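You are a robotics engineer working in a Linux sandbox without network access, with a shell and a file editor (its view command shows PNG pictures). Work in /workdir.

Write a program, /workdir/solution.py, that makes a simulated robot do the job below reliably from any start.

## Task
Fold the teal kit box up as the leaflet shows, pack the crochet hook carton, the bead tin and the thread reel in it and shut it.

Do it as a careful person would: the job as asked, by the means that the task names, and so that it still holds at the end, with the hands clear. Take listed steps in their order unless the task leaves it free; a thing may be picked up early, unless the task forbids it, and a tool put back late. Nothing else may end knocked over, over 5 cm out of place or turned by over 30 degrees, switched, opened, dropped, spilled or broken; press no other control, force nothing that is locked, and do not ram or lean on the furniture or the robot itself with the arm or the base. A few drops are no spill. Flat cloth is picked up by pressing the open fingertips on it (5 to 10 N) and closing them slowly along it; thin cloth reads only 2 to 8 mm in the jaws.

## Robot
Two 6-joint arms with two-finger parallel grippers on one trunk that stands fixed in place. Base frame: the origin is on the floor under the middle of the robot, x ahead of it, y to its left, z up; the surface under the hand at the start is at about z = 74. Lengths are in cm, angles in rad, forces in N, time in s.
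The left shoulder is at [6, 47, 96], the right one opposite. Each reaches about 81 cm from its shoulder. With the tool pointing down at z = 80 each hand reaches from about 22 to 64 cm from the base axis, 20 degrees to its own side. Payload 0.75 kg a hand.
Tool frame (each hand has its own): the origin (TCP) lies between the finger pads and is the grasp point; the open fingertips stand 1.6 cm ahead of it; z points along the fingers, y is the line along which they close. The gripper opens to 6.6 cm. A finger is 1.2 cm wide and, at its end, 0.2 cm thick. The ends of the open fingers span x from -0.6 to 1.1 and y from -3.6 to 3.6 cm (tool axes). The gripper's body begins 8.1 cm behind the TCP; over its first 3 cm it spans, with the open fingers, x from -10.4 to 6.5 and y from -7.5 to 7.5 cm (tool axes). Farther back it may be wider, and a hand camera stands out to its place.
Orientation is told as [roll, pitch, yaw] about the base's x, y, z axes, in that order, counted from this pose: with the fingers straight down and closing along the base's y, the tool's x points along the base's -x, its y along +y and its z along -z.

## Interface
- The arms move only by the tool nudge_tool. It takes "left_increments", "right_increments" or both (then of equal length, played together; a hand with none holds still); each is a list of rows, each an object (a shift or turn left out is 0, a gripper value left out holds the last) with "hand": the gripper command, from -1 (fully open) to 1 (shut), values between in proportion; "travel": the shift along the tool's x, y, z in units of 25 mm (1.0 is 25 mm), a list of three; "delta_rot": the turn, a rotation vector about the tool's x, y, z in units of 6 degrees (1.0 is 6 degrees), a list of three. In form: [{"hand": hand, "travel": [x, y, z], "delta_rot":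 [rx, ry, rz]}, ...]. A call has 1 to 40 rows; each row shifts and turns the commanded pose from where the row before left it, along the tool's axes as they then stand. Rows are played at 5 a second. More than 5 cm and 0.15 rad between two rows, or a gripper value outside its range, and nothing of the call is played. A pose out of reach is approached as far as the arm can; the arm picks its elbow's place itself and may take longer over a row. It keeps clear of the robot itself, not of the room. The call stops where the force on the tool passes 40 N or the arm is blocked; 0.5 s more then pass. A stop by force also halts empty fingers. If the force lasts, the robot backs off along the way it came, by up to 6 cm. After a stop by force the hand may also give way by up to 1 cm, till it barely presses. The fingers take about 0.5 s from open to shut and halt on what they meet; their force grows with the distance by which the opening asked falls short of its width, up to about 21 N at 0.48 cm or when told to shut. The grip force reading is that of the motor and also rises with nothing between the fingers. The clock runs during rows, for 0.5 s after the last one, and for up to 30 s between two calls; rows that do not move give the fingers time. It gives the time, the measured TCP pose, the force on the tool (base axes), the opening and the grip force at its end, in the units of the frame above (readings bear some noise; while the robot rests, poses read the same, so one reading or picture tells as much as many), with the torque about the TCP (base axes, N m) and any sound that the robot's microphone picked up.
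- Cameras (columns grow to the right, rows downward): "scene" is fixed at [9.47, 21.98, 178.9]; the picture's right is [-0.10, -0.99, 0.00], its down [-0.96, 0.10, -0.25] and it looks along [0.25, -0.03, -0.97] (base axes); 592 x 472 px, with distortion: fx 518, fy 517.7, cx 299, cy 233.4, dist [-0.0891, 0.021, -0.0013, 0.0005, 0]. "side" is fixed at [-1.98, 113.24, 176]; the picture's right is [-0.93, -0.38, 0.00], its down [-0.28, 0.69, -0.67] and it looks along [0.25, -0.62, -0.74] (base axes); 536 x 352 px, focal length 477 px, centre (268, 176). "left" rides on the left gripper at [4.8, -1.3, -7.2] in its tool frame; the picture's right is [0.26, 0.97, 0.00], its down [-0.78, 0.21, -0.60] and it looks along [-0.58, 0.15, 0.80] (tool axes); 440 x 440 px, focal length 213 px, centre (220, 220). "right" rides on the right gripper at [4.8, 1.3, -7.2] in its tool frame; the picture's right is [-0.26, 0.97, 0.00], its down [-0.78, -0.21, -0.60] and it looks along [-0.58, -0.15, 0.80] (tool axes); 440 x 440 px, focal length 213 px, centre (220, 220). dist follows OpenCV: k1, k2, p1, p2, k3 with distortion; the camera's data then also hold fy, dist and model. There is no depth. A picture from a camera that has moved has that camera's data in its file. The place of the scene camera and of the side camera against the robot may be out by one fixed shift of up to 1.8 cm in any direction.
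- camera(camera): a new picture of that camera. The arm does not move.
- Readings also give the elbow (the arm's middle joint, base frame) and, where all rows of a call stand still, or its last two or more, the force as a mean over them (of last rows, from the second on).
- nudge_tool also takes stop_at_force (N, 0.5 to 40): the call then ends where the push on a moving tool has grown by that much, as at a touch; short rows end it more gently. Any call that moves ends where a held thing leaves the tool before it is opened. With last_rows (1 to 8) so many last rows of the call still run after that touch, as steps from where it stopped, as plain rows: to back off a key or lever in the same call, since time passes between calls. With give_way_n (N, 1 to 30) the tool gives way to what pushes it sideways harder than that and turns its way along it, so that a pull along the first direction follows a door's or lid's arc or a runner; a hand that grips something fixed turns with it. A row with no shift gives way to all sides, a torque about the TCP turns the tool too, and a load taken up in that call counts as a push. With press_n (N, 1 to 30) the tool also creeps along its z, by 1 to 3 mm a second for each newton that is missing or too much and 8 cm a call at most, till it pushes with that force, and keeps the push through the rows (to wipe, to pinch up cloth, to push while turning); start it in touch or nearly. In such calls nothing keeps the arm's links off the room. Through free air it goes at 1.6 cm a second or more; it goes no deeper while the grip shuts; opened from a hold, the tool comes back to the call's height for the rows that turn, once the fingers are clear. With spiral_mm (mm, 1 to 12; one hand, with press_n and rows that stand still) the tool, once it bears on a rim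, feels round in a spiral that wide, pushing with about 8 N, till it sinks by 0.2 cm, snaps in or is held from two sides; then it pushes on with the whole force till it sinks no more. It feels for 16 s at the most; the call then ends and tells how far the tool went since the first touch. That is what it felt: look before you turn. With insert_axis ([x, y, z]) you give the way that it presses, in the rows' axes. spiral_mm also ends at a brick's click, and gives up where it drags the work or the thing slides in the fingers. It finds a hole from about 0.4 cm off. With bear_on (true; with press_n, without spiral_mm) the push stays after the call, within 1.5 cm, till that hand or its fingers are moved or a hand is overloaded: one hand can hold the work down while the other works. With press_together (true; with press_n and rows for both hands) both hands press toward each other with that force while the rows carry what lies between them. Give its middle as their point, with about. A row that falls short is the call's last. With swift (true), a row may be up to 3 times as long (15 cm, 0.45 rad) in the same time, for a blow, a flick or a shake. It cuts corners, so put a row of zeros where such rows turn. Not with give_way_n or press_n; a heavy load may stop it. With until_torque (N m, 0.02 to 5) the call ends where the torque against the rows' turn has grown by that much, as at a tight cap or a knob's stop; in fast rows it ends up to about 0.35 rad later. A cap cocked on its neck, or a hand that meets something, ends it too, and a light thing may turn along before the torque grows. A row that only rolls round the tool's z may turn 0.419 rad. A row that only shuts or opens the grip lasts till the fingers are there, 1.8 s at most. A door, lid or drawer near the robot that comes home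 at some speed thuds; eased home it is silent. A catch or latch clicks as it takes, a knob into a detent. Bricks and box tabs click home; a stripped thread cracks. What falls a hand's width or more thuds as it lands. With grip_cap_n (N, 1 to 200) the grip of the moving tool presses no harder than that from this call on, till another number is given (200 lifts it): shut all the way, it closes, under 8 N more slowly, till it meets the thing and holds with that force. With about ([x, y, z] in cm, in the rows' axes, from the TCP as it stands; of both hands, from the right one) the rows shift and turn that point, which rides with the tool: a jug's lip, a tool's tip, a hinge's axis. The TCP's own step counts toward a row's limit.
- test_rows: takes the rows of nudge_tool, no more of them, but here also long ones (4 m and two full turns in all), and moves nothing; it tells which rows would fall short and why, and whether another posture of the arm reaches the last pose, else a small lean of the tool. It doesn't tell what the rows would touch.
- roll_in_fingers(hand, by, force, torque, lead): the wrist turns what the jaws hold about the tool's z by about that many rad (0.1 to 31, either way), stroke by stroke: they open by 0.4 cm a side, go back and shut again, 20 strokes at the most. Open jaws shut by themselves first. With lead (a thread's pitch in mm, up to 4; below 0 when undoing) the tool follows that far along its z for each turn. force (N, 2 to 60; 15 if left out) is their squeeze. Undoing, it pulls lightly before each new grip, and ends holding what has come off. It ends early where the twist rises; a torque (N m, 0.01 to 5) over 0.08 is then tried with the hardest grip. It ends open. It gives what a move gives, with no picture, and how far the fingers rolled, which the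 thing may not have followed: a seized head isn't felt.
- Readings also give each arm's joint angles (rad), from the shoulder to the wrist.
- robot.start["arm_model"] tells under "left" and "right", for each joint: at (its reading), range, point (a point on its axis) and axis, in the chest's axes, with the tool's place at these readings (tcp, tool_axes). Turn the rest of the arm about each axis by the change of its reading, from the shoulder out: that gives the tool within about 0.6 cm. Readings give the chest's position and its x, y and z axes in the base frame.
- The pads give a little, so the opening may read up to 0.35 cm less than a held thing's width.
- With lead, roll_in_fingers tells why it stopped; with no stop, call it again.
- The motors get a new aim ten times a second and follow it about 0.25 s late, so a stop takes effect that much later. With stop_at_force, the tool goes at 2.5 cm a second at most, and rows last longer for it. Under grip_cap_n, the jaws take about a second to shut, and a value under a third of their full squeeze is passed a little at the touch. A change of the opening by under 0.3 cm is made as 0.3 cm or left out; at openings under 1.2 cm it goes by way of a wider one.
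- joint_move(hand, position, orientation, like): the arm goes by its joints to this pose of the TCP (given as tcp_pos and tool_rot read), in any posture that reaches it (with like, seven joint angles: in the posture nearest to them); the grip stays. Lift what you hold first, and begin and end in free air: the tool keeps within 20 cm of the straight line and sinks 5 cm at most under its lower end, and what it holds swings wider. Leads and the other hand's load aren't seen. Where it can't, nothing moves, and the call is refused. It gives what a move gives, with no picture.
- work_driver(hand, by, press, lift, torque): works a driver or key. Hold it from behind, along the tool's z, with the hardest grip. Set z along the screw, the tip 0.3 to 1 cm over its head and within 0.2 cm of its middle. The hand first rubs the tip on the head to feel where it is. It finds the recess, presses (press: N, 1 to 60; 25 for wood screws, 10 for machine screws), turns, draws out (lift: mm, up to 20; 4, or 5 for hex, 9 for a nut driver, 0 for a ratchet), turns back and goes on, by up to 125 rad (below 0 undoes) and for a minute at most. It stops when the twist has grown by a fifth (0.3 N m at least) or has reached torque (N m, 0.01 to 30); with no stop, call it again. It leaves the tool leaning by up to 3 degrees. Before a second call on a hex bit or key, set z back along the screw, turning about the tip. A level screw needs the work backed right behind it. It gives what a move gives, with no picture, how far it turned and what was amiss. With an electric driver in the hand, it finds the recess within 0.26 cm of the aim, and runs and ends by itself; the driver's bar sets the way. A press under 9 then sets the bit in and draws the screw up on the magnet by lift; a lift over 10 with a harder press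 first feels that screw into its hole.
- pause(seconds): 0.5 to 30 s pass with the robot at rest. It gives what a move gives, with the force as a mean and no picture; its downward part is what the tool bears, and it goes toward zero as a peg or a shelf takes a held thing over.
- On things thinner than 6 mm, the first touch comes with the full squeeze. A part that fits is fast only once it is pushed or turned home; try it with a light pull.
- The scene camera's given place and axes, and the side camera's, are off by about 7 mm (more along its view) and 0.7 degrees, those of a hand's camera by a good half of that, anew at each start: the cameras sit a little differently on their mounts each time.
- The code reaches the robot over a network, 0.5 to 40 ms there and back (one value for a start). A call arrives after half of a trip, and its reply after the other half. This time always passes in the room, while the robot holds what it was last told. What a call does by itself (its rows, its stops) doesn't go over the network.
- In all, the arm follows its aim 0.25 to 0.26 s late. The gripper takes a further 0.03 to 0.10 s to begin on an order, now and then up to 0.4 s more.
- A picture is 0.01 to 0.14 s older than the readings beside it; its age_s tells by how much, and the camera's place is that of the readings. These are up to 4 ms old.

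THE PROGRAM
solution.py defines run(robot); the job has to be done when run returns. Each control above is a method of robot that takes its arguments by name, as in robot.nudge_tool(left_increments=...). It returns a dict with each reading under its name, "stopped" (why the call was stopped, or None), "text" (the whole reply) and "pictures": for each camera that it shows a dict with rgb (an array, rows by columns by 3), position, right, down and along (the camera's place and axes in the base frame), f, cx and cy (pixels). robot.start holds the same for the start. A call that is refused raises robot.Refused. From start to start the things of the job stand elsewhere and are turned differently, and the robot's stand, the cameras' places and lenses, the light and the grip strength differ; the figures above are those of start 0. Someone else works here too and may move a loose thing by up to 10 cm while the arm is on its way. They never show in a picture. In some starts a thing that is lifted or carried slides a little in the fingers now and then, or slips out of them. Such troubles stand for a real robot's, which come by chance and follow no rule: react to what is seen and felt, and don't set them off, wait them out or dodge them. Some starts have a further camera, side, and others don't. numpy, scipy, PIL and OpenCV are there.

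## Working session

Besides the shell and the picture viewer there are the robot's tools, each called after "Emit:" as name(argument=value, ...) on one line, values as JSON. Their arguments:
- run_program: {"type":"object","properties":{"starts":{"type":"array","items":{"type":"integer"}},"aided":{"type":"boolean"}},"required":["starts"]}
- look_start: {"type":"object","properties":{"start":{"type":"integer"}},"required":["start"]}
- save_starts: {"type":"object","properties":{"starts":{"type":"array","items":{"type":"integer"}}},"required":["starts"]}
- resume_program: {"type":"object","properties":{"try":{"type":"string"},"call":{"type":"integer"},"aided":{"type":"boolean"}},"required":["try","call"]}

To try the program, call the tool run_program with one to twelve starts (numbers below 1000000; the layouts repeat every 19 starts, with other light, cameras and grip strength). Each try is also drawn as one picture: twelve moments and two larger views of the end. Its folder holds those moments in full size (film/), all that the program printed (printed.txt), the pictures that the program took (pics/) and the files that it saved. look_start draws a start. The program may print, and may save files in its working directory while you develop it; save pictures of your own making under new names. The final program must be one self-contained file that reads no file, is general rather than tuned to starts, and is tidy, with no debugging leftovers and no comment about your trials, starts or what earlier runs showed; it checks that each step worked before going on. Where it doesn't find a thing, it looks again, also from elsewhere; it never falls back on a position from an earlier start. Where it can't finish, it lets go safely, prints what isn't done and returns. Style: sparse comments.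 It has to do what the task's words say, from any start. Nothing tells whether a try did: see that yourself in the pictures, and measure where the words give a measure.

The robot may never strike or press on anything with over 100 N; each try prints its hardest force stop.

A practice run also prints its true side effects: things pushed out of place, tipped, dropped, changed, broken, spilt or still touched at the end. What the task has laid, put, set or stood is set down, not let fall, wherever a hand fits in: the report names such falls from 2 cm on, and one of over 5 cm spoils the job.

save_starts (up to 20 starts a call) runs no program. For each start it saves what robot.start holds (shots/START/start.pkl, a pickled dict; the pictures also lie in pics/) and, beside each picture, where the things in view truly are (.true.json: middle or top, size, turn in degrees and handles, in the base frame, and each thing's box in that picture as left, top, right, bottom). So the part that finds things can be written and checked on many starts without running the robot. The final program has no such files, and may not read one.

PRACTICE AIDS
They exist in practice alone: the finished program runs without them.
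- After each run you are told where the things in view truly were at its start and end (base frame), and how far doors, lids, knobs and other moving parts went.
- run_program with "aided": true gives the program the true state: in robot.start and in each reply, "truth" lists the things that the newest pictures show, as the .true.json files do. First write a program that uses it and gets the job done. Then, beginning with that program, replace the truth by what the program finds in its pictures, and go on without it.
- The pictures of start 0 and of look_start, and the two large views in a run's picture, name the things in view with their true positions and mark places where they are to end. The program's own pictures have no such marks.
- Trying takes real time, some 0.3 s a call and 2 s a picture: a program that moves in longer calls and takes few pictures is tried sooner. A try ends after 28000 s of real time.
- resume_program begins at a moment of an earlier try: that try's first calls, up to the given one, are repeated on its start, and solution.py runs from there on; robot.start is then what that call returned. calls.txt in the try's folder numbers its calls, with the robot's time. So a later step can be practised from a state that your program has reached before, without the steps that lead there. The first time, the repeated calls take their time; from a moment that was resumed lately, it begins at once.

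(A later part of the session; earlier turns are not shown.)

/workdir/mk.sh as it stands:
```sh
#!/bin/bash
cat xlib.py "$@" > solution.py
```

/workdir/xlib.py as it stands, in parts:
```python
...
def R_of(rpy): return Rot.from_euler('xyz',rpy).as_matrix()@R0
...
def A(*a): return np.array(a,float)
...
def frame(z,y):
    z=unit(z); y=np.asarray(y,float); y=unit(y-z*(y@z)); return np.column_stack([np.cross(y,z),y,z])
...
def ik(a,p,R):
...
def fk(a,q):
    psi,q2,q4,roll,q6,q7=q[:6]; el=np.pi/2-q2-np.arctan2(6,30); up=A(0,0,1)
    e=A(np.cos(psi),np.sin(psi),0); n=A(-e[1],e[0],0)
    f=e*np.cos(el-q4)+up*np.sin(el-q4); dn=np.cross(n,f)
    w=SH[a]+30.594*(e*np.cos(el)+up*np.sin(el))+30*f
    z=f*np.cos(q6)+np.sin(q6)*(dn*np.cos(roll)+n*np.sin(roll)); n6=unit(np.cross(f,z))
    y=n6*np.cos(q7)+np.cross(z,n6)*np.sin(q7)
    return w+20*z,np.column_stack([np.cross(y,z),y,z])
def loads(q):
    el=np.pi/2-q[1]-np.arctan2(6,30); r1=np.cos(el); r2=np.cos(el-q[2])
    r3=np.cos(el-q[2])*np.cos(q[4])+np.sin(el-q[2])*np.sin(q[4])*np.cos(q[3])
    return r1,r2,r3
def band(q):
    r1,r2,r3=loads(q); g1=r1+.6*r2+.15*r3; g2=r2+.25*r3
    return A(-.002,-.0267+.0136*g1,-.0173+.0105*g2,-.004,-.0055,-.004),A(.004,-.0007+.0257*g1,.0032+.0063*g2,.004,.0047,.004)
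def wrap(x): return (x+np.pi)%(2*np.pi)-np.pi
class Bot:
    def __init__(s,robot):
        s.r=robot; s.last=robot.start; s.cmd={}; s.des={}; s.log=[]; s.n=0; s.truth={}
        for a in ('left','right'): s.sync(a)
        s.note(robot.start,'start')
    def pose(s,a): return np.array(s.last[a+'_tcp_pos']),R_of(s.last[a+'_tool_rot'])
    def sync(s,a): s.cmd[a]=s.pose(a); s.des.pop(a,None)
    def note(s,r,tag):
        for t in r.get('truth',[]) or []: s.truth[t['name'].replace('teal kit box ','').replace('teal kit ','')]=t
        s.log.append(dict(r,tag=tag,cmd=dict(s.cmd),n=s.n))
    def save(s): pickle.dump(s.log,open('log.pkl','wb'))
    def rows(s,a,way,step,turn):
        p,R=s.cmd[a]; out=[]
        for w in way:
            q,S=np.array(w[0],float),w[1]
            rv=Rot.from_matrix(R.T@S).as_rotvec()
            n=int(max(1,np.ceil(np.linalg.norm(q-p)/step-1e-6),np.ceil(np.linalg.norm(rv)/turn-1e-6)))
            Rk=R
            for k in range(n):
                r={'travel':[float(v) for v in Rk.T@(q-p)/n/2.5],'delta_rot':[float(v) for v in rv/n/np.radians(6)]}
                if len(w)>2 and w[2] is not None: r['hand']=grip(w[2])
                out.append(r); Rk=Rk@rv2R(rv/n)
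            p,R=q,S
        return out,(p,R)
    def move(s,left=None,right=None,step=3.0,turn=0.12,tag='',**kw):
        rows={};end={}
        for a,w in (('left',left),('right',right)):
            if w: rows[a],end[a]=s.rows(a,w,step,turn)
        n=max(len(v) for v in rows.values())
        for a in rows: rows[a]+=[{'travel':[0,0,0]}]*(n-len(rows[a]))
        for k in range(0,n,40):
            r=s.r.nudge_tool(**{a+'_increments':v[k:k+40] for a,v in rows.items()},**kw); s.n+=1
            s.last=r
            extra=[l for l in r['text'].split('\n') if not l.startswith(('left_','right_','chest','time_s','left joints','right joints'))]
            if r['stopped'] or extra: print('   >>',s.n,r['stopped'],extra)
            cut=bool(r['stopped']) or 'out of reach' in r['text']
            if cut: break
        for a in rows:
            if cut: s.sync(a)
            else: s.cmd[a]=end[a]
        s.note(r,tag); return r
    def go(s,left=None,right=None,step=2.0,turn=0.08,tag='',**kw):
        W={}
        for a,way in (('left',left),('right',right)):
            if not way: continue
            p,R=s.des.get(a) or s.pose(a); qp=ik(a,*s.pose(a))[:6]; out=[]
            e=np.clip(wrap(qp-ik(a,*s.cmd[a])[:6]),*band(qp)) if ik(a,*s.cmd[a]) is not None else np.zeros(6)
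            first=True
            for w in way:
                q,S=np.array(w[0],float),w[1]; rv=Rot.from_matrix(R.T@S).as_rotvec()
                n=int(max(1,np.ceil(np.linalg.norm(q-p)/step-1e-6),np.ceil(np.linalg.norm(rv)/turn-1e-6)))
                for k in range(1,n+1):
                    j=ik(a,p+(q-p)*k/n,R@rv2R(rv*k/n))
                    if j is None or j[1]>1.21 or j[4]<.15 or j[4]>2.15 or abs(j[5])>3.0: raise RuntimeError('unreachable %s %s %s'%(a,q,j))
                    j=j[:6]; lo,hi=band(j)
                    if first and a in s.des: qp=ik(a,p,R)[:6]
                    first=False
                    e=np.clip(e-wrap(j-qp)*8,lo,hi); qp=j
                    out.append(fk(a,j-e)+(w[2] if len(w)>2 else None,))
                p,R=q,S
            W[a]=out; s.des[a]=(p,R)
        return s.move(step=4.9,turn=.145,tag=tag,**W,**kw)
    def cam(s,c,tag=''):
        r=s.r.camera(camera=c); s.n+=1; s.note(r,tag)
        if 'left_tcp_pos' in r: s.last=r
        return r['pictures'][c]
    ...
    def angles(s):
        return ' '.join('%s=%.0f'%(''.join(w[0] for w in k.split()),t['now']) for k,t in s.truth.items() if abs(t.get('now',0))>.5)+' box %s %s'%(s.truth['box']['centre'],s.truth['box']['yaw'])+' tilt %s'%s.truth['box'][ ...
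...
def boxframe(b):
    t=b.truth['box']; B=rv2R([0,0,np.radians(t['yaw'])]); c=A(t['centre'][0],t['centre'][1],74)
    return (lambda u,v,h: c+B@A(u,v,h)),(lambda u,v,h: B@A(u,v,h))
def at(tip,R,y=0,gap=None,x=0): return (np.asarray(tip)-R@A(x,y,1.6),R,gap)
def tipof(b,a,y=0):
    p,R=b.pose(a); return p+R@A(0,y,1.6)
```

```bash
cd /workdir && grep -v "None \['stops so far" runs/014_start10/printed.txt | cut -c1-260; sed -i "s/'left joints','right joints'))/'left joints','right joints','stops so far'))/" xlib.py
```

```text
(0, 0.9, 14, 7, 0.04) z 74.23 roll -0.6 pinch g 6.04 f 12.7 | 8: a 9 g 6.00 f 5.9 | 20: a 0 g 3.91 f 0.3 ->  box [46.5, 20.9, 74.1] 8.0 tilt 0
   >> 11 stopped in row 1 (left hand): the force on the tool passed its limit at 40 N (the readings are from after the stop); the commanded pose is now the measured one ['stops so far: 1, the hardest at 40 N', 'stopped in row 1 (left hand): the force on the to
   >> 12 stopped in row 2 (left hand): the force on the tool passed its limit at 40 N (the readings are from after the stop); the commanded pose is now the measured one ['stops so far: 2, the hardest at 40 N', 'stopped in row 2 (left hand): the force on the to
(-2, 0.9, 14, 7, 0.04) z 74.20 roll -1.9 pinch g 6.12 f 2.2 | 8: a 0 g 5.85 f 0.0 | 20: a 0 g 5.81 f 0.1 ->  box [46.6, 20.9, 74.1] 8.0 tilt 0
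(2, 0.9, 14, 7, 0.04) z 74.33 roll 1.4 pinch g 3.12 f 5.8 -> lbe=1 box [45.9, 20.5, 74.1] 7.0 tilt 0
   >> 21 stopped in row 5 (left hand): the force on the tool passed its limit at 40 N (the readings are from after the stop); the commanded pose is now the measured one ['stops so far: 3, the hardest at 40 N', 'stopped in row 5 (left hand): the force on the to
   >> 22 stopped in row 3 (left hand): the force on the tool passed its limit at 46 N (the readings are from after the stop); the commanded pose is now the measured one ['stops so far: 4, the hardest at 46 N', 'stopped in row 3 (left hand): the force on the to
   >> 23 stopped in row 2 (left hand): the force on the tool passed its limit at 40 N (the readings are from after the stop); the commanded pose is now the measured one ['stops so far: 5, the hardest at 46 N', 'stopped in row 2 (left hand): the force on the to
(-4, 0.9, 14, 7, 0.04) z 74.32 roll -3.8 pinch g 5.17 f 0.2 | 8: a 0 g 4.67 f 0.1 | 20: a 0 g 4.64 f 0.0 -> lbe=1 box [47.3, 20.8, 74.1] 9.0 tilt 0
(4, 0.9, 14, 7, 0.04) z 74.45 roll 3.2 pinch g 2.70 f 2.4 -> lbe=1 box [45.1, 19.8, 74.1] 8.0 tilt 0
(0, 1.4, 14, 7, 0.04) z 74.20 roll -1.2 pinch g 6.08 f 11.8 | 8: a 10 g 6.08 f 6.4 | 20: a 23 g 6.00 f 5.5 -> ls=5 lbe=1 box [45.5, 19.2, 74.1] 8.0 tilt 0
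(0, 0.9, 14, 4, 0.04) z 74.19 roll -0.9 pinch g 6.12 f 12.7 | 8: a 14 g 6.12 f 3.8 | 20: a 29 g 6.00 f 3.7 -> ls=8 lbe=1 box [45.8, 18.8, 74.1] 8.0 tilt 0
(0, 0.9, 14, 10, 0.04) z 74.20 roll -0.9 pinch g 5.97 f 12.1 | 8: a 17 g 5.93 f 9.7 | 20: a 29 g 5.13 f 10.3 -> ls=9 lbe=1 box [46.7, 18.2, 74.1] 8.0 tilt 0
(0, 0.9, 14, 14, 0.04) z 74.19 roll -0.9 pinch g 5.93 f 11.9 | 8: a 18 g 5.59 f 12.1 | 20: a 30 g 5.09 f 12.2 -> ls=10 lbe=1 box [47.6, 17.9, 74.1] 9.0 tilt 0
(0, 0.9, 14, 7, 0.1) z 74.22 roll -0.7 pinch g 5.97 f 12.3 | 8: a 18 g 5.93 f 5.4 | 20: a 32 g 5.66 f 5.0 -> ls=11 lbe=1 box [48.0, 17.7, 74.1] 9.0 tilt 0
(0, 0.9, 10, 10, 0.1) z 74.19 roll -0.8 pinch g 5.81 f 10.5 | 8: a 21 g 5.70 f 9.8 | 20: a 33 g 5.02 f 8.5 -> ls=12 box [48.9, 17.3, 74.1] 9.0 tilt 0
(0, 0.6, 8, 8, 0.04) z 74.21 roll -0.5 pinch g 5.85 f 8.5 | 8: a 22 g 5.66 f 6.3 | 20: a 33 g 4.98 f 8.5 -> ls=12 box [49.7, 17.0, 74.1] 9.0 tilt 0
```

```bash
cd /workdir && python3 -c "
import pickle,numpy as np
from xlib import *
L=pickle.load(open('runs/014_start10/log.pkl','rb'))
for r in L[:42]:
    if 'left_tcp_pos' not in r: continue
    p=np.array(r['left_tcp_pos']); c=r['cmd']['left'][0]
    t={x['name']:x for x in r.get('truth',[])}
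    print(r['n'],r['time_s'],p,(c-p).round(2),r['left_contact_force'],r['left_moment'],r['left_finger_gap'],r['left_gripper_force'],t['teal kit box']['centre'][:2] if 'teal kit box' in t else '', 'STOP' if r.get('stopped') else '')
"
```

```text
0 0.0 [ 32.23  14.75 104.82] [0. 0. 0.] [1.2, -0.7, -0.7] [-0.01, 0.02, 0.01] 6.61 0.1 [47.3, 21.6] 
1 4.8 [36.25 19.82 76.87] [-0.27  0.45 -0.76] [1.2, -1.6, 4.6] [0.29, 0.19, -0.04] 6.61 0.1 [47.3, 21.6] 
3 6.4 [36.6  19.7  75.83] [-0.35  0.46 -1.67] [-9.3, 8.3, 21.9] [0.54, -0.22, 0.18] 6.5 0.0 [47.6, 21.4] 
4 7.9 [36.9  19.57 75.81] [-0.53  0.45 -1.57] [-11.5, 10.8, 20.7] [0.07, -0.75, 0.23] 6.04 12.7 [47.7, 21.3] 
5 8.8 [36.91 19.57 75.81] [-0.82  0.55 -1.69] [-0.5, 1.3, 23.2] [0.67, -0.4, 0.24] 6.04 6.4 [47.7, 21.2] 
6 10.2 [37.16 19.6  76.24] [-0.54  0.34 -1.45] [-9.9, 9.0, 17.5] [0.16, -0.76, 0.14] 6.0 5.9 [47.7, 21.2] 
7 12.1 [37.84 19.62 76.52] [-0.74  0.37 -1.15] [-3.6, 4.4, 10.8] [0.04, -0.56, -0.06] 3.91 0.3 [47.0, 21.0] 
8 13.1 [36.96 19.99 78.  ] [ 0.22 -0.11  1.23] [8.2, -5.8, -7.7] [-0.21, -0.26, 0.09] 0.0 15.8 [46.5, 20.9] 
9 14.8 [35.38 19.31 76.92] [-0.37  0.37 -0.82] [3.2, -0.9, 4.8] [0.21, 0.24, 0.04] 6.57 0.1 [46.5, 20.9] 
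10 16.4 [35.39 19.35 75.8 ] [-0.09  0.21 -1.64] [-15.5, 14.7, 28.5] [0.27, 1.04, -0.22] 6.61 0.7 [46.5, 20.9] 
11 17.1 [35.17 19.26 75.79] [0. 0. 0.] [-2.7, 1.2, 4.6] [-0.29, 0.12, -0.06] 6.12 2.2 [46.4, 20.9] STOP
12 18.3 [35.58 19.26 75.84] [0. 0. 0.] [0.3, 2.5, 3.0] [0.02, 0.11, -0.1] 6.61 0.0 [46.5, 20.9] STOP
13 19.8 [35.94 19.07 76.24] [-0.15  0.36 -1.3 ] [-12.2, 10.4, 18.9] [0.14, -0.7, 0.07] 5.85 0.0 [46.4, 20.8] 
14 21.6 [36.42 19.07 76.83] [-0.13  0.4  -1.25] [-11.2, 6.7, 16.2] [0.13, -0.59, 0.14] 5.81 0.1 [46.5, 20.8] 
15 22.5 [36.35 19.4  78.36] [ 0.5  -0.16  1.3 ] [4.3, -3.8, -7.4] [-0.24, -0.26, 0.11] 6.61 0.1 [46.6, 20.9] 
16 24.0 [35.4  19.36 76.83] [-0.25  0.24 -0.72] [1.3, -1.3, 4.9] [0.15, 0.29, -0.07] 6.61 0.1 [46.6, 20.9] 
17 25.6 [35.9  19.05 75.93] [-0.32  0.2  -1.65] [-9.9, 10.2, 25.0] [0.6, -0.32, 0.13] 6.46 0.0 [47.0, 20.5] 
18 27.3 [36.69 18.97 75.9 ] [-0.94  0.26 -1.56] [-0.4, 5.1, 18.2] [0.28, 0.09, -0.03] 3.12 5.8 [46.6, 20.3] 
19 28.3 [35.72 19.33 77.16] [ 0.16 -0.26  1.11] [8.5, -7.0, -7.6] [-0.21, -0.26, 0.0] 0.0 16.5 [45.9, 20.5] 
20 29.4 [34.59 19.25 76.88] [-0.26  0.23 -0.78] [1.6, -0.7, 5.3] [0.23, 0.21, 0.06] 6.57 0.1 [45.9, 20.5] 
21 31.2 [34.51 19.33 75.92] [0. 0. 0.] [-1.0, 2.6, 4.3] [-0.3, 0.2, 0.01] 6.61 0.5 [45.9, 20.5] STOP
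22 32.4 [34.43 19.16 75.85] [0. 0. 0.] [4.9, -0.1, 4.5] [-0.3, -0.03, 0.02] 5.17 0.2 [45.9, 20.5] STOP
23 33.7 [34.71 19.   75.84] [0. 0. 0.] [-2.6, 2.3, 4.9] [-0.24, 0.16, -0.03] 4.52 0.8 [46.5, 20.6] STOP
24 35.4 [35.46 18.83 76.18] [-0.31  0.38 -1.34] [-13.1, 9.5, 18.9] [0.08, -0.59, 0.08] 4.67 0.1 [46.7, 20.4] 
25 37.1 [35.96 18.82 76.62] [-0.37  0.42 -1.36] [-12.1, 7.3, 18.2] [0.14, -0.51, 0.16] 4.64 0.0 [46.7, 20.4] 
26 38.1 [35.65 19.19 78.08] [ 0.17 -0.03  1.06] [8.3, -7.2, -6.1] [-0.2, -0.3, 0.08] 6.61 0.1 [47.3, 20.8] 
27 39.6 [36.4  19.1  76.86] [-0.46  0.19 -0.74] [1.0, 0.2, 3.9] [0.18, 0.15, -0.06] 6.61 0.1 [47.3, 20.8] 
28 41.2 [36.86 18.7  76.05] [-0.5   0.22 -1.76] [-11.6, 10.8, 23.4] [0.53, -0.19, 0.25] 6.46 0.0 [47.9, 20.3] 
29 42.8 [37.64 18.68 75.93] [-1.26  0.29 -1.65] [0.1, 4.4, 16.1] [0.39, -0.03, -0.11] 2.7 2.4 [46.9, 19.9] 
30 43.8 [36.55 19.17 77.15] [ 0.03 -0.3   1.1 ] [7.5, -5.4, -7.3] [-0.23, -0.26, 0.05] 0.0 16.0 [45.1, 19.8] 
31 44.9 [34.19 18.4  76.92] [-0.51  0.2  -0.81] [1.4, -1.1, 4.0] [0.23, 0.23, -0.02] 6.61 0.0 [45.1, 19.8] 
32 46.6 [34.79 17.79 75.8 ] [-0.62  0.29 -1.95] [-11.2, 12.6, 28.7] [0.58, -0.02, 0.17] 6.5 0.2 [45.8, 19.0] 
33 48.2 [34.85 17.73 75.78] [-0.86  0.46 -2.02] [-11.0, 10.2, 28.4] [0.31, -0.54, 0.12] 6.08 11.8 [45.6, 18.9] 
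34 49.1 [34.85 17.73 75.78] [-1.07  0.62 -2.13] [-2.1, 4.1, 32.1] [0.69, 0.05, 0.12] 6.08 7.1 [45.7, 18.9] 
35 50.5 [35.08 17.7  76.23] [-0.7   0.63 -1.94] [-11.2, 11.0, 25.8] [0.17, -0.9, 0.04] 6.08 6.4 [45.7, 18.9] 
36 52.7 [35.62 17.74 76.84] [-0.75  0.63 -1.97] [-11.0, 7.5, 22.9] [0.18, -0.87, 0.14] 6.0 5.5 [45.7, 18.9] 
37 53.7 [34.77 18.45 77.57] [ 0.14 -0.06  1.08] [8.6, -7.7, -6.7] [-0.22, -0.3, 0.1] 6.61 0.0 [45.5, 19.2] 
38 55.4 [34.55 17.76 76.88] [-0.47  0.23 -0.77] [2.0, -1.3, 4.7] [0.2, 0.22, -0.01] 6.61 0.0 [45.5, 19.2] 
39 57.0 [34.97 17.5  75.79] [-0.59  0.18 -1.56] [-8.8, 10.0, 22.3] [0.58, -0.36, 0.19] 6.5 0.0 [45.9, 18.8] 
40 58.5 [35.13 17.4  75.79] [-0.65  0.12 -1.48] [-8.3, 10.7, 22.3] [0.66, -0.32, 0.22] 6.12 12.7 [45.9, 18.7] 
41 59.4 [35.17 17.27 75.8 ] [-0.76  0.25 -1.5 ] [-9.4, 12.6, 21.0] [0.14, -0.8, 0.15] 6.16 4.7 [45.9, 18.6] 
```

```bash
cd /workdir && cat > fitk.py <<'E'
import pickle,glob,numpy as np
from xlib import *
def jac(a,q):
    p,R=fk(a,q); J=np.zeros((6,6))
    for i in range(6):
        d=np.zeros(6); d[i]=1e-5; p2,R2=fk(a,q[:6]+d)
        J[:3,i]=(p2-p)/1e-5/100; J[3:,i]=Rot.from_matrix(R2@R.T).as_rotvec()/1e-5
    return J
rows=[]
for f in sorted(glob.glob('runs/*/log.pkl')):
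    L=pickle.load(open(f,'rb'))
    for r in L[1:]:
        if 'left_tcp_pos' not in r or r.get('stopped') or 'cmd' not in r: continue
        for a in ('left','right'):
            p=np.array(r[a+'_tcp_pos']);R=R_of(r[a+'_tool_rot']); c=r['cmd'][a]
            q=ik(a,p,R); qc=ik(a,*c)
            if q is None or qc is None or np.allclose(c[0],p,atol=.03) or q[4]<.3: continue
            if a=='right' and np.allclose(c[0],L[0]['right_tcp_pos'],atol=.01): continue
            J=jac(a,q[:6]); tau=J.T@np.r_[r[a+'_contact_force'],r[a+'_moment']]
            rows.append(np.r_[q[:6],wrap(qc[:6]-q[:6]),tau,int(f[5:8]),a=='left',loads(q)])
X=np.array(rows); print(X.shape); np.save('v/k.npy',X)
for i in range(6):
    x=X[:,6+i]; y=-X[:,12+i]
    M=np.c_[x,np.ones(len(x)),X[:,20:23]]
    w=np.ones(len(x))
    for it in range(10):
        c=np.linalg.lstsq(M*w[:,None],y*w,rcond=None)[0]; e=y-M@c; s=1.5*np.median(abs(e)); w=1/np.sqrt(1+(e/s)**2/4)
    print(i,c.round(3),'res',s.round(3),'sd y',y.std().round(3),'sd dq',x.std().round(4))
E
python3 fitk.py
```

```text
(628, 23)
0 [ 0.25  -0.374  0.307  0.231  0.294] res 0.689 sd y 0.906 sd dq 0.0356
1 [ 2.374  3.097  3.11  -4.571  2.152] res 2.575 sd y 2.786 sd dq 0.1031
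2 [ 1.343 -0.711 -1.332  1.965  1.135] res 3.499 sd y 2.895 sd dq 0.1487
3 [ 0.416 -0.001 -0.152  0.014 -0.224] res 0.306 sd y 0.348 sd dq 0.0318
4 [-0.56  -0.362 -2.098  1.474  0.201] res 2.181 sd y 2.028 sd dq 0.0682
5 [ 0.631  0.12  -0.008 -0.13  -0.044] res 0.046 sd y 0.066 sd dq 0.0331
```

```bash
cd /workdir && cat > plot.py <<'E'
import cv2,numpy as np
def scat(series,title='',W=420,H=320,xl=None,yl=None,line=False):
    im=np.full((H,W,3),255,np.uint8)
    xs=np.concatenate([np.asarray(s[0],float) for s in series]); ys=np.concatenate([np.asarray(s[1],float) for s in series])
    x0,x1=xl or (xs.min(),xs.max()+1e-9); y0,y1=yl or (ys.min(),ys.max()+1e-9)
    f=lambda x,y:(int(30+(x-x0)/(x1-x0)*(W-40)),int(H-20-(y-y0)/(y1-y0)*(H-40)))
    cv2.line(im,f(x0,0),f(x1,0),(200,200,200)); cv2.line(im,f(0,y0),f(0,y1),(200,200,200))
    C=[(200,0,0),(0,0,220),(0,150,0),(0,140,255),(200,0,200),(0,0,0),(160,160,0)]
    for k,s in enumerate(series):
        P=[f(x,y) for x,y in zip(s[0],s[1])]
        for p in P: cv2.circle(im,p,2,C[k%7],-1)
        if line:
            for p,q in zip(P,P[1:]): cv2.line(im,p,q,C[k%7])
    cv2.putText(im,'%s x[%.3g,%.3g] y[%.3g,%.3g]'%(title,x0,x1,y0,y1),(4,14),0,.42,(0,0,0)); cv2.rectangle(im,(0,0),(W-1,H-1),(0,0,0))
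    return im
def grid(ims,n,out='v/m.png'):
    ims=list(ims)+[np.full_like(ims[0],255)]*(-len(ims)%n)
    cv2.imwrite(out,np.vstack([np.hstack(ims[i:i+n]) for i in range(0,len(ims),n)]))
E
python3 -c "
from plot import *
X=np.load('v/k.npy'); X=X[(abs(X[:,6:12])<.09).all(1)]; print(len(X))
grid([scat([(X[X[:,18]==r,6+i],X[X[:,18]==r,12+i]) for r in np.unique(X[:,18])],'j%d'%i) for i in range(6)],3)
for i in range(6):
    x=X[:,6+i]; y=-X[:,12+i]
    M=np.c_[x,np.ones(len(x)),X[:,20:23]]
    w=np.ones(len(x))
    for it in range(10):
        c=np.linalg.lstsq(M*w[:,None],y*w,rcond=None)[0]; e=y-M@c; s=1.5*np.median(abs(e)); w=1/np.sqrt(1+(e/s)**2/4)
    print(i,c.round(3),'res',s.round(3),'sd y',y.std().round(3),'sd dq',x.std().round(4))
"
```

```text
594
0 [ 9.0933e+01  2.0300e-01  8.5000e-02 -2.9900e-01 -1.8900e-01] res 0.627 sd y 0.929 sd dq 0.005
1 [72.133  3.14   1.902 -3.737  1.814] res 2.218 sd y 2.853 sd dq 0.021
2 [ 2.40444e+02  2.99000e-01 -2.64700e+00  1.03000e+00 -1.68000e-01] res 1.564 sd y 2.939 sd dq 0.0103
3 [11.616 -0.129 -0.151  0.12  -0.29 ] res 0.317 sd y 0.356 sd dq 0.0073
4 [-1.146 -0.995 -2.045  2.181  0.166] res 2.231 sd y 2.067 sd dq 0.0079
5 [ 3.364e+00  1.770e-01 -1.000e-03 -1.910e-01 -2.900e-02] res 0.048 sd y 0.067 sd dq 0.0072
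```

View /workdir/v/m.png

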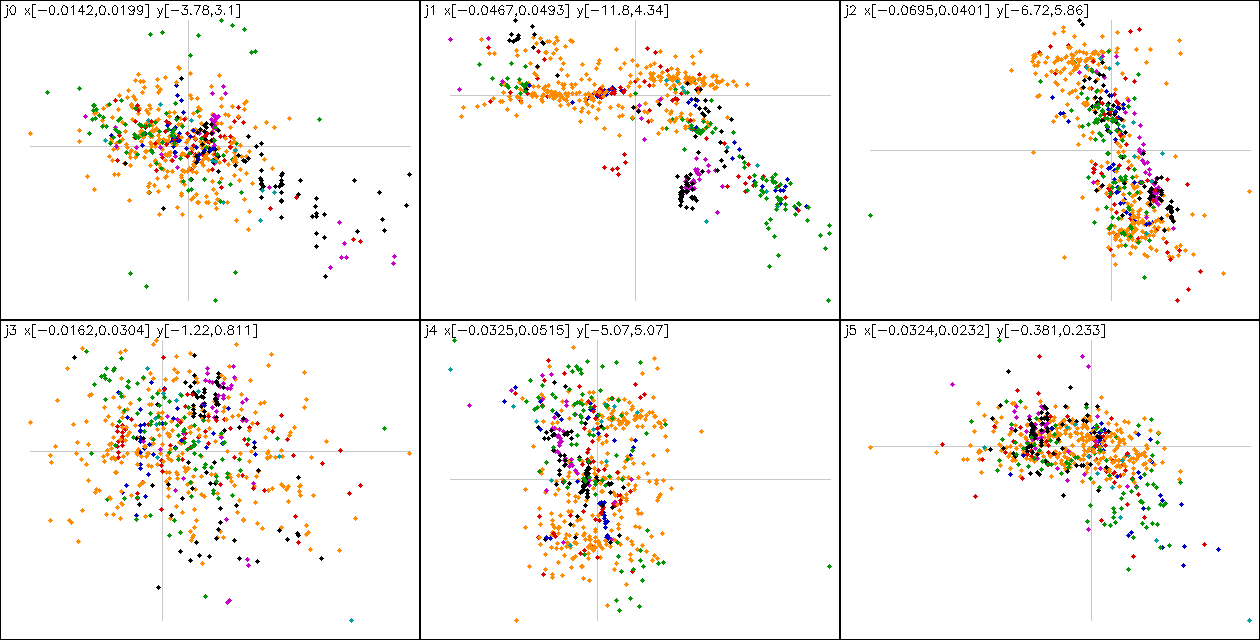

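```bash
cd /workdir && python3 - <<'E'
s=open('xlib.py').read()
s=s.replace("def wrap(x):","""KQ=A(90,265,227,12,37,10)
def sag(a,q,F):
    p=fk(a,q)[0]; return np.array([(fk(a,q+d)[0]-p)@F/1e-2 for d in np.eye(6)*1e-4])/KQ
def wrap(x):""")
s=s.replace("""                    out.append(fk(a,j-e)+(w[2] if len(w)>2 else None,))
                p,R=q,S""","""                    ff=sag(a,j,F+(G-F)*k/n)
                    e=np.clip(e-(ff-fp)*8,lo,hi); fp=ff
                    out.append(fk(a,j-e+ff)+(w[2] if len(w)>2 else None,))
                p,R,F=q,S,G""")
s=s.replace("""                n=int(max(1,np.ceil(np.linalg.norm(q-p)/step-1e-6),np.ceil(np.linalg.norm(rv)/turn-1e-6)))
                for k in range(1,n+1):""","""                G=np.asarray(w[3],float) if len(w)>3 else np.zeros(3)
                n=int(max(1,np.ceil(np.linalg.norm(q-p)/step-1e-6),np.ceil(np.linalg.norm(rv)/turn-1e-6),np.ceil(np.linalg.norm(G-F)/4-1e-6)))
                for k in range(1,n+1):""")
s=s.replace("""            e=np.clip(wrap(qp-ik(a,*s.cmd[a])[:6]),*band(qp)) if ik(a,*s.cmd[a]) is not None else np.zeros(6)
""","""            if a in s.des: e,F,fp=s.state[a]
            else: e,F,fp=np.clip(wrap(qp-ik(a,*s.cmd[a])[:6]),*band(qp)),np.zeros(3),np.zeros(6)
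""")
s=s.replace("W[a]=out; s.des[a]=(p,R)","W[a]=out; s.des[a]=(p,R); s.state[a]=(e,F,fp)")
s=s.replace("s.cmd={}; s.des={};","s.cmd={}; s.des={}; s.state={};")
s=s.replace("def at(tip,R,y=0,gap=None,x=0): return (np.asarray(tip)-R@A(x,y,1.6),R,gap)","def at(tip,R,y=0,gap=None,x=0,F=(0,0,0)): return (np.asarray(tip)-R@A(x,y,1.6),R,gap,F)")
open('xlib.py','w').write(s)
E
cat > e6.py <<'E'
def job(b):
    def ang(): return b.truth['left side']['now']
    def L(k): return b.last['left_'+k]
    def RL(deg):
        t=np.radians(deg); return frame(D(-np.sin(t),0,-np.cos(t)),D(1,0,0))
    def roll(): return -np.degrees(np.arcsin(b.pose('left')[1][2,1]))
    P,D=boxframe(b); u0=-7.75; c=P(u0-3.3,0,0); up=A(0,0,1)
    b.go(left=[at(c+6*up,RL(0),0,6.6)]); b.cam('left')
    zs=[]
    for s in (1,-1):
        b.go(left=[at(c+2*up,RL(6*s)),at(c+.4*up,RL(6*s)),at(c+.4*up,RL(6*s),F=-8*up)],step=1)
        zs.append(tipof(b,'left',3.3*s)[2]); print('touch',roll(),zs[-1],L('contact_force'),(tipof(b,'left')-c).round(2))
    ph=np.degrees((zs[1]-zs[0])/6.6); zc=np.mean(zs)-74; print('bal',ph,zc)
    for dphi,F,cap1,cap2,turn in [(0,10,12,4,.04),(-1,10,12,4,.04),(-2,10,12,4,.04),(1,10,12,4,.04),(0,18,14,4,.04),(-1,18,14,4,.04),(-2,18,14,4,.04),(0,6,8,4,.04),(-1,6,8,4,.04),(-1,14,14,3,.04),(-1,14,14,6,.04),(-1,14,14,4,.1)]:
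        P,D=boxframe(b); c=P(u0-3.3,0,zc); R=RL(ph+dphi)
        b.go(left=[at(c+2*up,R,0,6.6),at(c+.8*up,R)],grip_cap_n=200)
        b.go(left=[at(c,R),at(c,R,F=-F*up)],step=.5)
        s='%s z %.2f roll %.1f'%((dphi,F,cap1,cap2,turn),tipof(b,'left')[2],roll())
        w=at(c,R,gap=0,F=-F*up)
        b.go(left=[w]*5,grip_cap_n=cap1); g=L('finger_gap'); s+=' pinch g %.2f f %.1f'%(g,L('gripper_force'))
        if g>4.5:
            b.go(left=[w]*2,grip_cap_n=cap2); g=L('finger_gap')
            tip=w[0]+w[1]@A(0,g/2,1.6)
            w=at(tip,RL(ph+13),g/2,F=-8*up)
            b.go(left=[w],turn=turn,grip_cap_n=cap2); s+=' | a %.0f g %.2f f %.1f'%(ang(),L('finger_gap'),L('gripper_force'))
            for cap in (7,10,14):
                if ang()<5: break
                b.go(left=[w]*3,grip_cap_n=cap); s+=' |%d a %.0f g %.2f'%(cap,ang(),L('finger_gap'))
        p,R=b.des['left']
        b.go(left=[(p+A(0,0,2.5),R,None if L('finger_gap')<4.5 else 6.6)],grip_cap_n=200)
        print(s,'->',b.angles())
        if ang()>2.5: break
E
./mk.sh e6.py
```

```text
(no output)
```

Emit:
run_program(starts=[5], aided=true)

```text
start 5: the program ran to its end; ended at 153 s after 66 calls; force stops 1, the hardest at 40 N; side effects: none; picture: runs/015_start5/film.png
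truly, at the start (base frame, cm): teal kit box middle [46.8, 6.6, 74.1], turned -1.0 degrees; crochet hook carton middle [41.3, -33.9, 74.8], turned -35.0 degrees; teal kit box inside top [46.8, 6.7, 74.2], turned -1.0 degrees; bead tin middle [33.6, -22.1, 74.9], turned -60.0 degrees; thread reel middle [55.9, -17.4, 74.9], turned -78.0 degrees; teal kit box left side middle [35.5, 6.8, 74.1], turned to -0.0 degrees (shut 90.0, open 0.0); teal kit box left front ear middle [35.3, -4.3, 74.1], turned to -0.0 degrees (shut 90.0, open 0.0); teal kit box left back ear middle [35.7, 17.9, 74.1], turned to 0.0 degrees (shut 90.0, open 0.0); teal kit box front wall middle [46.6, -4.6, 74.1], turned to -0.0 degrees (shut 90.0, open 0.0); teal kit box inner wall middle [46.4, -10.4, 74.1], turned to -0.0 degrees (shut 90.0, open 0.0); teal kit box wall top middle [46.5, -7.5, 74.1], turned to -0.0 degrees (shut 90.0, open 0.0); teal kit box back wall middle [47.0, 17.8, 74.1], turned to -0.0 degrees (shut 90.0, open 0.0); teal kit box left lid wing middle [36.8, 29.1, 74.1], turned to 0.0 degrees (shut 90.0, open 0.0); teal kit box right side middle [58.1, 6.4, 74.1], turned to -0.0 degrees (shut 90.0, open 0.0); teal kit box lid middle [47.2, 28.6, 74.1], turned to 0.0 degrees (shut 90.0, open 0.0); teal kit box right front ear middle [57.8, -4.8, 74.1], turned to -0.0 degrees (shut 90.0, open 0.0)
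truly, at the end (base frame, cm): teal kit box middle [58.5, 5.9, 74.1], turned -3.0 degrees; crochet hook carton middle [41.3, -33.9, 74.8], turned -35.0 degrees; teal kit box inside top [58.5, 6.1, 74.2], turned -3.0 degrees; bead tin middle [33.6, -22.1, 74.9], turned -60.0 degrees; thread reel middle [55.9, -17.4, 74.9], turned -78.0 degrees; teal kit box left side middle [47.2, 6.6, 74.1], turned to -0.1 degrees (shut 90.0, open 0.0); teal kit box left front ear middle [46.6, -4.6, 74.2], turned to 1.2 degrees (shut 90.0, open 0.0); teal kit box left back ear middle [47.9, 17.7, 74.2], turned to 1.2 degrees (shut 90.0, open 0.0); teal kit box front wall middle [57.9, -5.2, 74.1], turned to -0.1 degrees (shut 90.0, open 0.0); teal kit box back wall middle [59.1, 17.1, 74.1], turned to -0.1 degrees (shut 90.0, open 0.0); teal kit box wall top middle [57.7, -8.1, 74.1], turned to 0.1 degrees (shut 90.0, open 0.0); teal kit box inner wall middle [57.6, -11.0, 74.1], turned to 0.1 degrees (shut 90.0, open 0.0); teal kit box left lid wing middle [49.4, 28.8, 74.1], turned to 0.5 degrees (shut 90.0, open 0.0); teal kit box right side middle [69.8, 5.3, 74.1], turned to 0.0 degrees (shut 90.0, open 0.0); teal kit box right front ear middle [69.2, -5.8, 74.1], turned to -0.1 degrees (shut 90.0, open 0.0); teal kit box lid middle [59.7, 27.9, 74.1], turned to 0.1 degrees (shut 90.0, open 0.0)
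truly, parts that move: teal kit box left side turns from 90 (shut) to 0 (open) degrees: -0 at the start, -0.4 to 11.8 on the way, -0.1 at the end; teal kit box left front ear turns from 90 (shut) to 0 (open) degrees: -0 at the start, -0 to 1.2 on the way, 1.2 at the end; teal kit box left back ear turns from 90 (shut) to 0 (open) degrees: 0 at the start, 0 to 1.3 on the way, 1.2 at the end; teal kit box front wall turns from 90 (shut) to 0 (open) degrees: -0 at the start, -0.1 to 0.1 on the way, -0.1 at the end; teal kit box inner wall turns from 90 (shut) to 0 (open) degrees: -0 at the start, -0 to 0.1 on the way, 0.1 at the end; teal kit box wall top turns from 90 (shut) to 0 (open) degrees: -0 at the start, -0 to 0.1 on the way, 0.1 at the end; teal kit box back wall turns from 90 (shut) to 0 (open) degrees: -0 at the start, -0.3 to 0.1 on the way, -0.1 at the end; teal kit box left lid wing turns from 90 (shut) to 0 (open) degrees: 0 at the start, 0 to 0.5 on the way, 0.5 at the end
touch 5.672270790026143 74.09167163777029 [5.3, -8.8, 14.1] [0.02 0.   0.42]
touch -5.614941328094622 73.97480978154964 [10.3, -11.0, 11.6] [-0.21  0.03  0.3 ]
bal -1.0144986587133324 0.03324070965996384
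(0, 10, 12, 4, 0.04) z 74.09 roll -0.6 pinch g 5.18 f 9.9 | a 0 g 3.92 f 0.0 ->  box [46.3, 6.4, 74.1] -3.0 tilt 0
(-1, 10, 12, 4, 0.04) z 74.09 roll -1.7 pinch g 4.11 f 9.1 -> lfe=1 lbe=1 box [47.9, 7.2, 74.1] 1.0 tilt 0
(-2, 10, 12, 4, 0.04) z 74.15 roll -2.4 pinch g 3.29 f 9.2 -> lfe=1 lbe=1 box [49.6, 7.4, 74.1] 3.0 tilt 0
(1, 10, 12, 4, 0.04) z 74.03 roll 0.2 pinch g 5.81 f 9.2 | a 12 g 5.81 f 3.2 |7 a 0 g 5.11 -> lfe=1 lbe=1 box [50.2, 7.5, 74.1] 3.0 tilt 0
(0, 18, 14, 4, 0.04) z 74.08 roll -0.5 pinch g 5.18 f 12.1 | a 1 g 3.51 f 0.0 -> ls=1 lfe=1 lbe=1 box [50.4, 7.6, 74.1] 3.0 tilt 0
(-1, 18, 14, 4, 0.04) z 74.10 roll -1.4 pinch g 4.48 f 11.8 -> lfe=1 lbe=1 box [51.5, 7.4, 74.1] 1.0 tilt 0
   >> 39 stopped in row 2 (left hand): the force on the tool passed its limit at 40 N (the readings are from after the stop); the commanded pose is now the measured one ['stopped in row 2 (left hand): the force on the tool passed its limit at 40 N (the readings are from after the stop); the commanded pose is now the measured one']
(-2, 18, 14, 4, 0.04) z 74.16 roll -2.4 pinch g 3.63 f 12.2 -> lfe=1 lbe=1 box [52.5, 7.3, 74.1] 1.0 tilt 0
(0, 6, 8, 4, 0.04) z 74.24 roll -1.0 pinch g 5.00 f 6.9 | a 11 g 4.92 f 3.3 |7 a 11 g 4.92 |10 a 11 g 4.88 |14 a 11 g 4.88 -> lfe=1 lbe=1 box [53.5, 7.0, 74.1] -1.0 tilt 0
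(-1, 6, 8, 4, 0.04) z 74.14 roll -1.8 pinch g 3.92 f 7.7 -> lfe=1 lbe=1 box [55.0, 6.8, 74.1] -1.0 tilt 0
(-1, 14, 14, 3, 0.04) z 74.13 roll -1.5 pinch g 4.48 f 12.6 -> lfe=1 lbe=1 box [56.4, 6.5, 74.1] -2.0 tilt 0
(-1, 14, 14, 6, 0.04) z 74.11 roll -1.2 pinch g 4.51 f 12.5 | a -0 g 2.96 f 0.2 -> lfe=1 lbe=1 box [57.2, 6.1, 74.1] -3.0 tilt 0
(-1, 14, 14, 4, 0.1) z 74.14 roll -1.8 pinch g 4.18 f 11.7 -> lfe=1 lbe=1 box [58.5, 5.9, 74.1] -3.0 tilt 0
```

```bash
cd /workdir && sed -n 35,39p runs/014_start10/calls.txt | cut -c1-200; cat > e7.py <<'E'
def job(b):
    def ang(): return b.truth['left side']['now']
    def L(k): return b.last['left_'+k]
    def RL(deg):
        t=np.radians(deg); return frame(D(-np.sin(t),0,-np.cos(t)),D(1,0,0))
    def st(tag): print(tag,'gap',L('finger_gap'),'gf',L('gripper_force'),b.angles())
    up=A(0,0,1); b.cam('left')
    for top in (45,45,30,15,30,45,55):
        P,D=boxframe(b); tip=P(-8.1,0,.2); F=-6*up
        def T(deg,g,c=None,F=F,h=0): return at(tip+h*up,RL(deg),g/2,c,F=F)
        if ang()<80: b.go(left=[T(0,6.6,6.6,0*up,2),T(0,6.6,6.6,0*up),T(0,6.6,6.6)],grip_cap_n=200)
        g=max(.5+5.4*np.cos(np.radians(ang())),.3) if ang()<45 else .3
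        b.go(left=[T(0,x,x) for x in np.arange(6.1,g+.5,-.5)]+[T(0,g,0)]*6,grip_cap_n=8); st('close')
        g=L('finger_gap')
        b.go(left=[T(top,g)],turn=.07,grip_cap_n=8); st('roll %d'%top); g=L('finger_gap')
        b.cam('left')
        if top>15 and g<1: b.go(left=[T(top,x,x) for x in (1,2)]+[T(0,4,4)],grip_cap_n=200); b.go(left=[T(0,4,4,0*up,7),T(0,6.6,6.6,0*up,7)])
        else: b.go(left=[T(top,x,x) for x in np.arange(g+.5,6.6,.5)]+[T(4,6.6,6.6)],grip_cap_n=200)
        st('open')
        if ang()>=80: b.go(left=[T(0,6.6,6.6,0*up,7),T(0,6.6,6.6,0*up),T(0,6.6,6.6)],grip_cap_n=200)
    b.go(left=[T(0,6.6,6.6,0*up,10)]); b.cam('left'); st('off')
    b.r.pause(seconds=30); b.cam('left'); st('30s')
E
./mk.sh e7.py
```

```text
35 50.5 s nudge_tool
36 52.7 s nudge_tool
37 53.7 s nudge_tool
38 55.4 s nudge_tool
39 57.0 s nudge_tool
```

Emit:
resume_program(try="014_start10", call=37, aided=true)

```text
start 10: the program ran to its end; ended at 160 s after 46 calls; force stops 5, the hardest at 46 N; side effects: none; picture: runs/016_start10/film.png
truly, at the start (base frame, cm): teal kit box middle [47.3, 21.6, 74.1], turned 9.0 degrees; crochet hook carton middle [46.5, -18.3, 74.8], turned -16.0 degrees; teal kit box inside top [47.3, 21.7, 74.2], turned 9.0 degrees; bead tin middle [31.2, -8.3, 74.9], turned -99.0 degrees; thread reel middle [49.9, -4.6, 74.9], turned -127.0 degrees; teal kit box left side middle [36.1, 19.8, 74.1], turned to -0.0 degrees (shut 90.0, open 0.0); teal kit box left front ear middle [37.9, 8.8, 74.1], turned to -0.0 degrees (shut 90.0, open 0.0); teal kit box left back ear middle [34.4, 30.8, 74.1], turned to 0.0 degrees (shut 90.0, open 0.0); teal kit box front wall middle [49.1, 10.6, 74.1], turned to -0.0 degrees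 (shut 90.0, open 0.0); teal kit box wall top middle [49.5, 7.7, 74.1], turned to -0.0 degrees (shut 90.0, open 0.0); teal kit box inner wall middle [50.0, 4.8, 74.1], turned to -0.0 degrees (shut 90.0, open 0.0); teal kit box back wall middle [45.5, 32.6, 74.1], turned to -0.0 degrees (shut 90.0, open 0.0); teal kit box left lid wing middle [33.5, 42.0, 74.1], turned to 0.0 degrees (shut 90.0, open 0.0); teal kit box right side middle [58.5, 23.4, 74.1], turned to -0.0 degrees (shut 90.0, open 0.0); teal kit box right front ear middle [60.2, 12.4, 74.1], turned to -0.0 degrees (shut 90.0, open 0.0); teal kit box lid middle [43.8, 43.3, 74.1], turned to 0.0 degrees (shut 90.0, open 0.0)
truly, at the end (base frame, cm): teal kit box middle [45.2, 18.8, 74.1], turned 7.0 degrees; crochet hook carton middle [46.5, -18.3, 74.8], turned -16.0 degrees; teal kit box inside top [45.2, 18.9, 74.2], turned 7.0 degrees; bead tin middle [31.2, -8.3, 74.9], turned -99.0 degrees; thread reel middle [49.9, -4.6, 74.9], turned -127.0 degrees; teal kit box left side middle [34.0, 17.4, 74.4], turned to 5.6 degrees (shut 90.0, open 0.0); teal kit box left front ear middle [35.4, 6.3, 74.4], turned to 0.2 degrees (shut 90.0, open 0.0); teal kit box left back ear middle [32.6, 28.4, 74.4], turned to 0.5 degrees (shut 90.0, open 0.0); teal kit box front wall middle [46.6, 7.7, 74.1], turned to 0.1 degrees (shut 90.0, open 0.0); teal kit box back wall middle [43.8, 29.9, 74.1], turned to -0.0 degrees (shut 90.0, open 0.0); teal kit box wall top middle [46.9, 4.8, 74.1], turned to -0.1 degrees (shut 90.0, open 0.0); teal kit box inner wall middle [47.3, 1.9, 74.1], turned to -0.0 degrees (shut 90.0, open 0.0); teal kit box right side middle [56.4, 20.2, 74.1], turned to 0.1 degrees (shut 90.0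, open 0.0); teal kit box left lid wing middle [32.0, 39.6, 74.1], turned to 0.2 degrees (shut 90.0, open 0.0); teal kit box lid middle [42.4, 40.6, 74.1], turned to -0.0 degrees (shut 90.0, open 0.0); teal kit box right front ear middle [57.8, 9.1, 74.1], turned to 0.2 degrees (shut 90.0, open 0.0)
truly, parts that move: teal kit box left side turns from 90 (shut) to 0 (open) degrees: -0 at the start, -0 to 23.1 on the way, 5.6 at the end; teal kit box left front ear turns from 90 (shut) to 0 (open) degrees: -0 at the start, -0 to 0.4 on the way, 0.2 at the end; teal kit box left back ear turns from 90 (shut) to 0 (open) degrees: 0 at the start, 0 to 0.7 on the way, 0.5 at the end; teal kit box front wall turns from 90 (shut) to 0 (open) degrees: -0 at the start, -0 to 0.2 on the way, 0.1 at the end; teal kit box wall top turns from 90 (shut) to 0 (open) degrees: -0 at the start, -0.1 to -0 on the way, -0.1 at the end; teal kit box inner wall turns from 90 (shut) to 0 (open) degrees: -0 at the start, -0 to -0 on the way, -0 at the end; teal kit box back wall turns from 90 (shut) to 0 (open) degrees: -0 at the start, -0 to 0.1 on the way, -0 at the end; teal kit box left lid wing turns from 90 (shut) to 0 (open) degrees: 0 at the start, 0 to 0.2 on the way, 0.2 at the end
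close gap 2.55 gf 0.6 ls=5 lbe=1 box [45.5, 19.2, 74.1] 8.0 tilt 0
roll 45 gap 0.0 gf 12.4 ls=5 lbe=1 box [45.5, 19.2, 74.1] 8.0 tilt 0
open gap 6.61 gf 0.1 ls=5 lbe=1 box [45.6, 19.0, 74.1] 8.0 tilt 0
close gap 3.5 gf 0.5 ls=5 lbe=1 box [45.8, 19.1, 74.1] 8.0 tilt 0
roll 45 gap 0.0 gf 0.1 ls=5 lbe=1 box [45.8, 19.1, 74.1] 8.0 tilt 0
open gap 6.57 gf 0.1 ls=6 box [45.7, 19.0, 74.1] 8.0 tilt 0
close gap 3.57 gf 0.0 ls=6 box [45.7, 19.0, 74.1] 8.0 tilt 0
roll 30 gap 0.0 gf 7.0 ls=6 box [45.7, 19.0, 74.1] 8.0 tilt 0
open gap 6.57 gf 0.0 ls=6 box [45.4, 19.0, 74.1] 8.0 tilt 0
close gap 1.82 gf 0.0 ls=6 box [45.4, 19.0, 74.1] 8.0 tilt 0
roll 15 gap 0.0 gf 8.8 ls=6 box [45.4, 19.0, 74.1] 8.0 tilt 0
open gap 6.5 gf 0.1 ls=6 box [45.4, 19.0, 74.1] 8.0 tilt 0
close gap 3.38 gf 0.0 ls=6 box [45.4, 19.0, 74.1] 8.0 tilt 0
roll 30 gap 0.0 gf 15.2 ls=6 box [45.4, 19.0, 74.1] 8.0 tilt 0
open gap 6.61 gf 0.0 ls=6 box [45.1, 19.0, 74.1] 7.0 tilt 0
close gap 3.46 gf 0.1 ls=6 box [45.1, 19.0, 74.1] 7.0 tilt 0
roll 45 gap 0.0 gf 9.0 ls=6 box [45.1, 19.0, 74.1] 7.0 tilt 0
open gap 6.61 gf 0.0 ls=6 box [45.1, 18.9, 74.1] 7.0 tilt 0
close gap 3.46 gf 0.2 ls=6 box [45.1, 18.9, 74.1] 7.0 tilt 0
roll 55 gap 0.0 gf 8.5 ls=6 box [45.1, 18.9, 74.1] 7.0 tilt 0
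open gap 6.57 gf 0.0 ls=6 box [45.2, 18.8, 74.1] 7.0 tilt 0
off gap 6.57 gf 0.0 ls=6 box [45.2, 18.8, 74.1] 7.0 tilt 0
30s gap 6.57 gf 0.0 ls=6 box [45.2, 18.8, 74.1] 7.0 tilt 0
```

```bash
cd /workdir && python3 - <<'E'
s=open('xlib.py').read()
s=s.replace("    def note(s,r,tag):","""    def resume(s,run,n):
        r=[r for r in pickle.load(open('/workdir/runs/%s/log.pkl'%run,'rb')) if r['n']<=n][-1]; s.cmd=dict(r['cmd'])
    def note(s,r,tag):""")
open('xlib.py','w').write(s)
s=open('e7.py').read()
s=s.replace("up=A(0,0,1); b.cam('left')","up=A(0,0,1); b.resume('014_start10',37); b.cam('left')")
s=s.replace("        st('open')\n","        st('open')\n        if ang()<10: return\n")
open('e7.py','w').write(s)
E
./mk.sh e7.py
```

```text
(no output)
```

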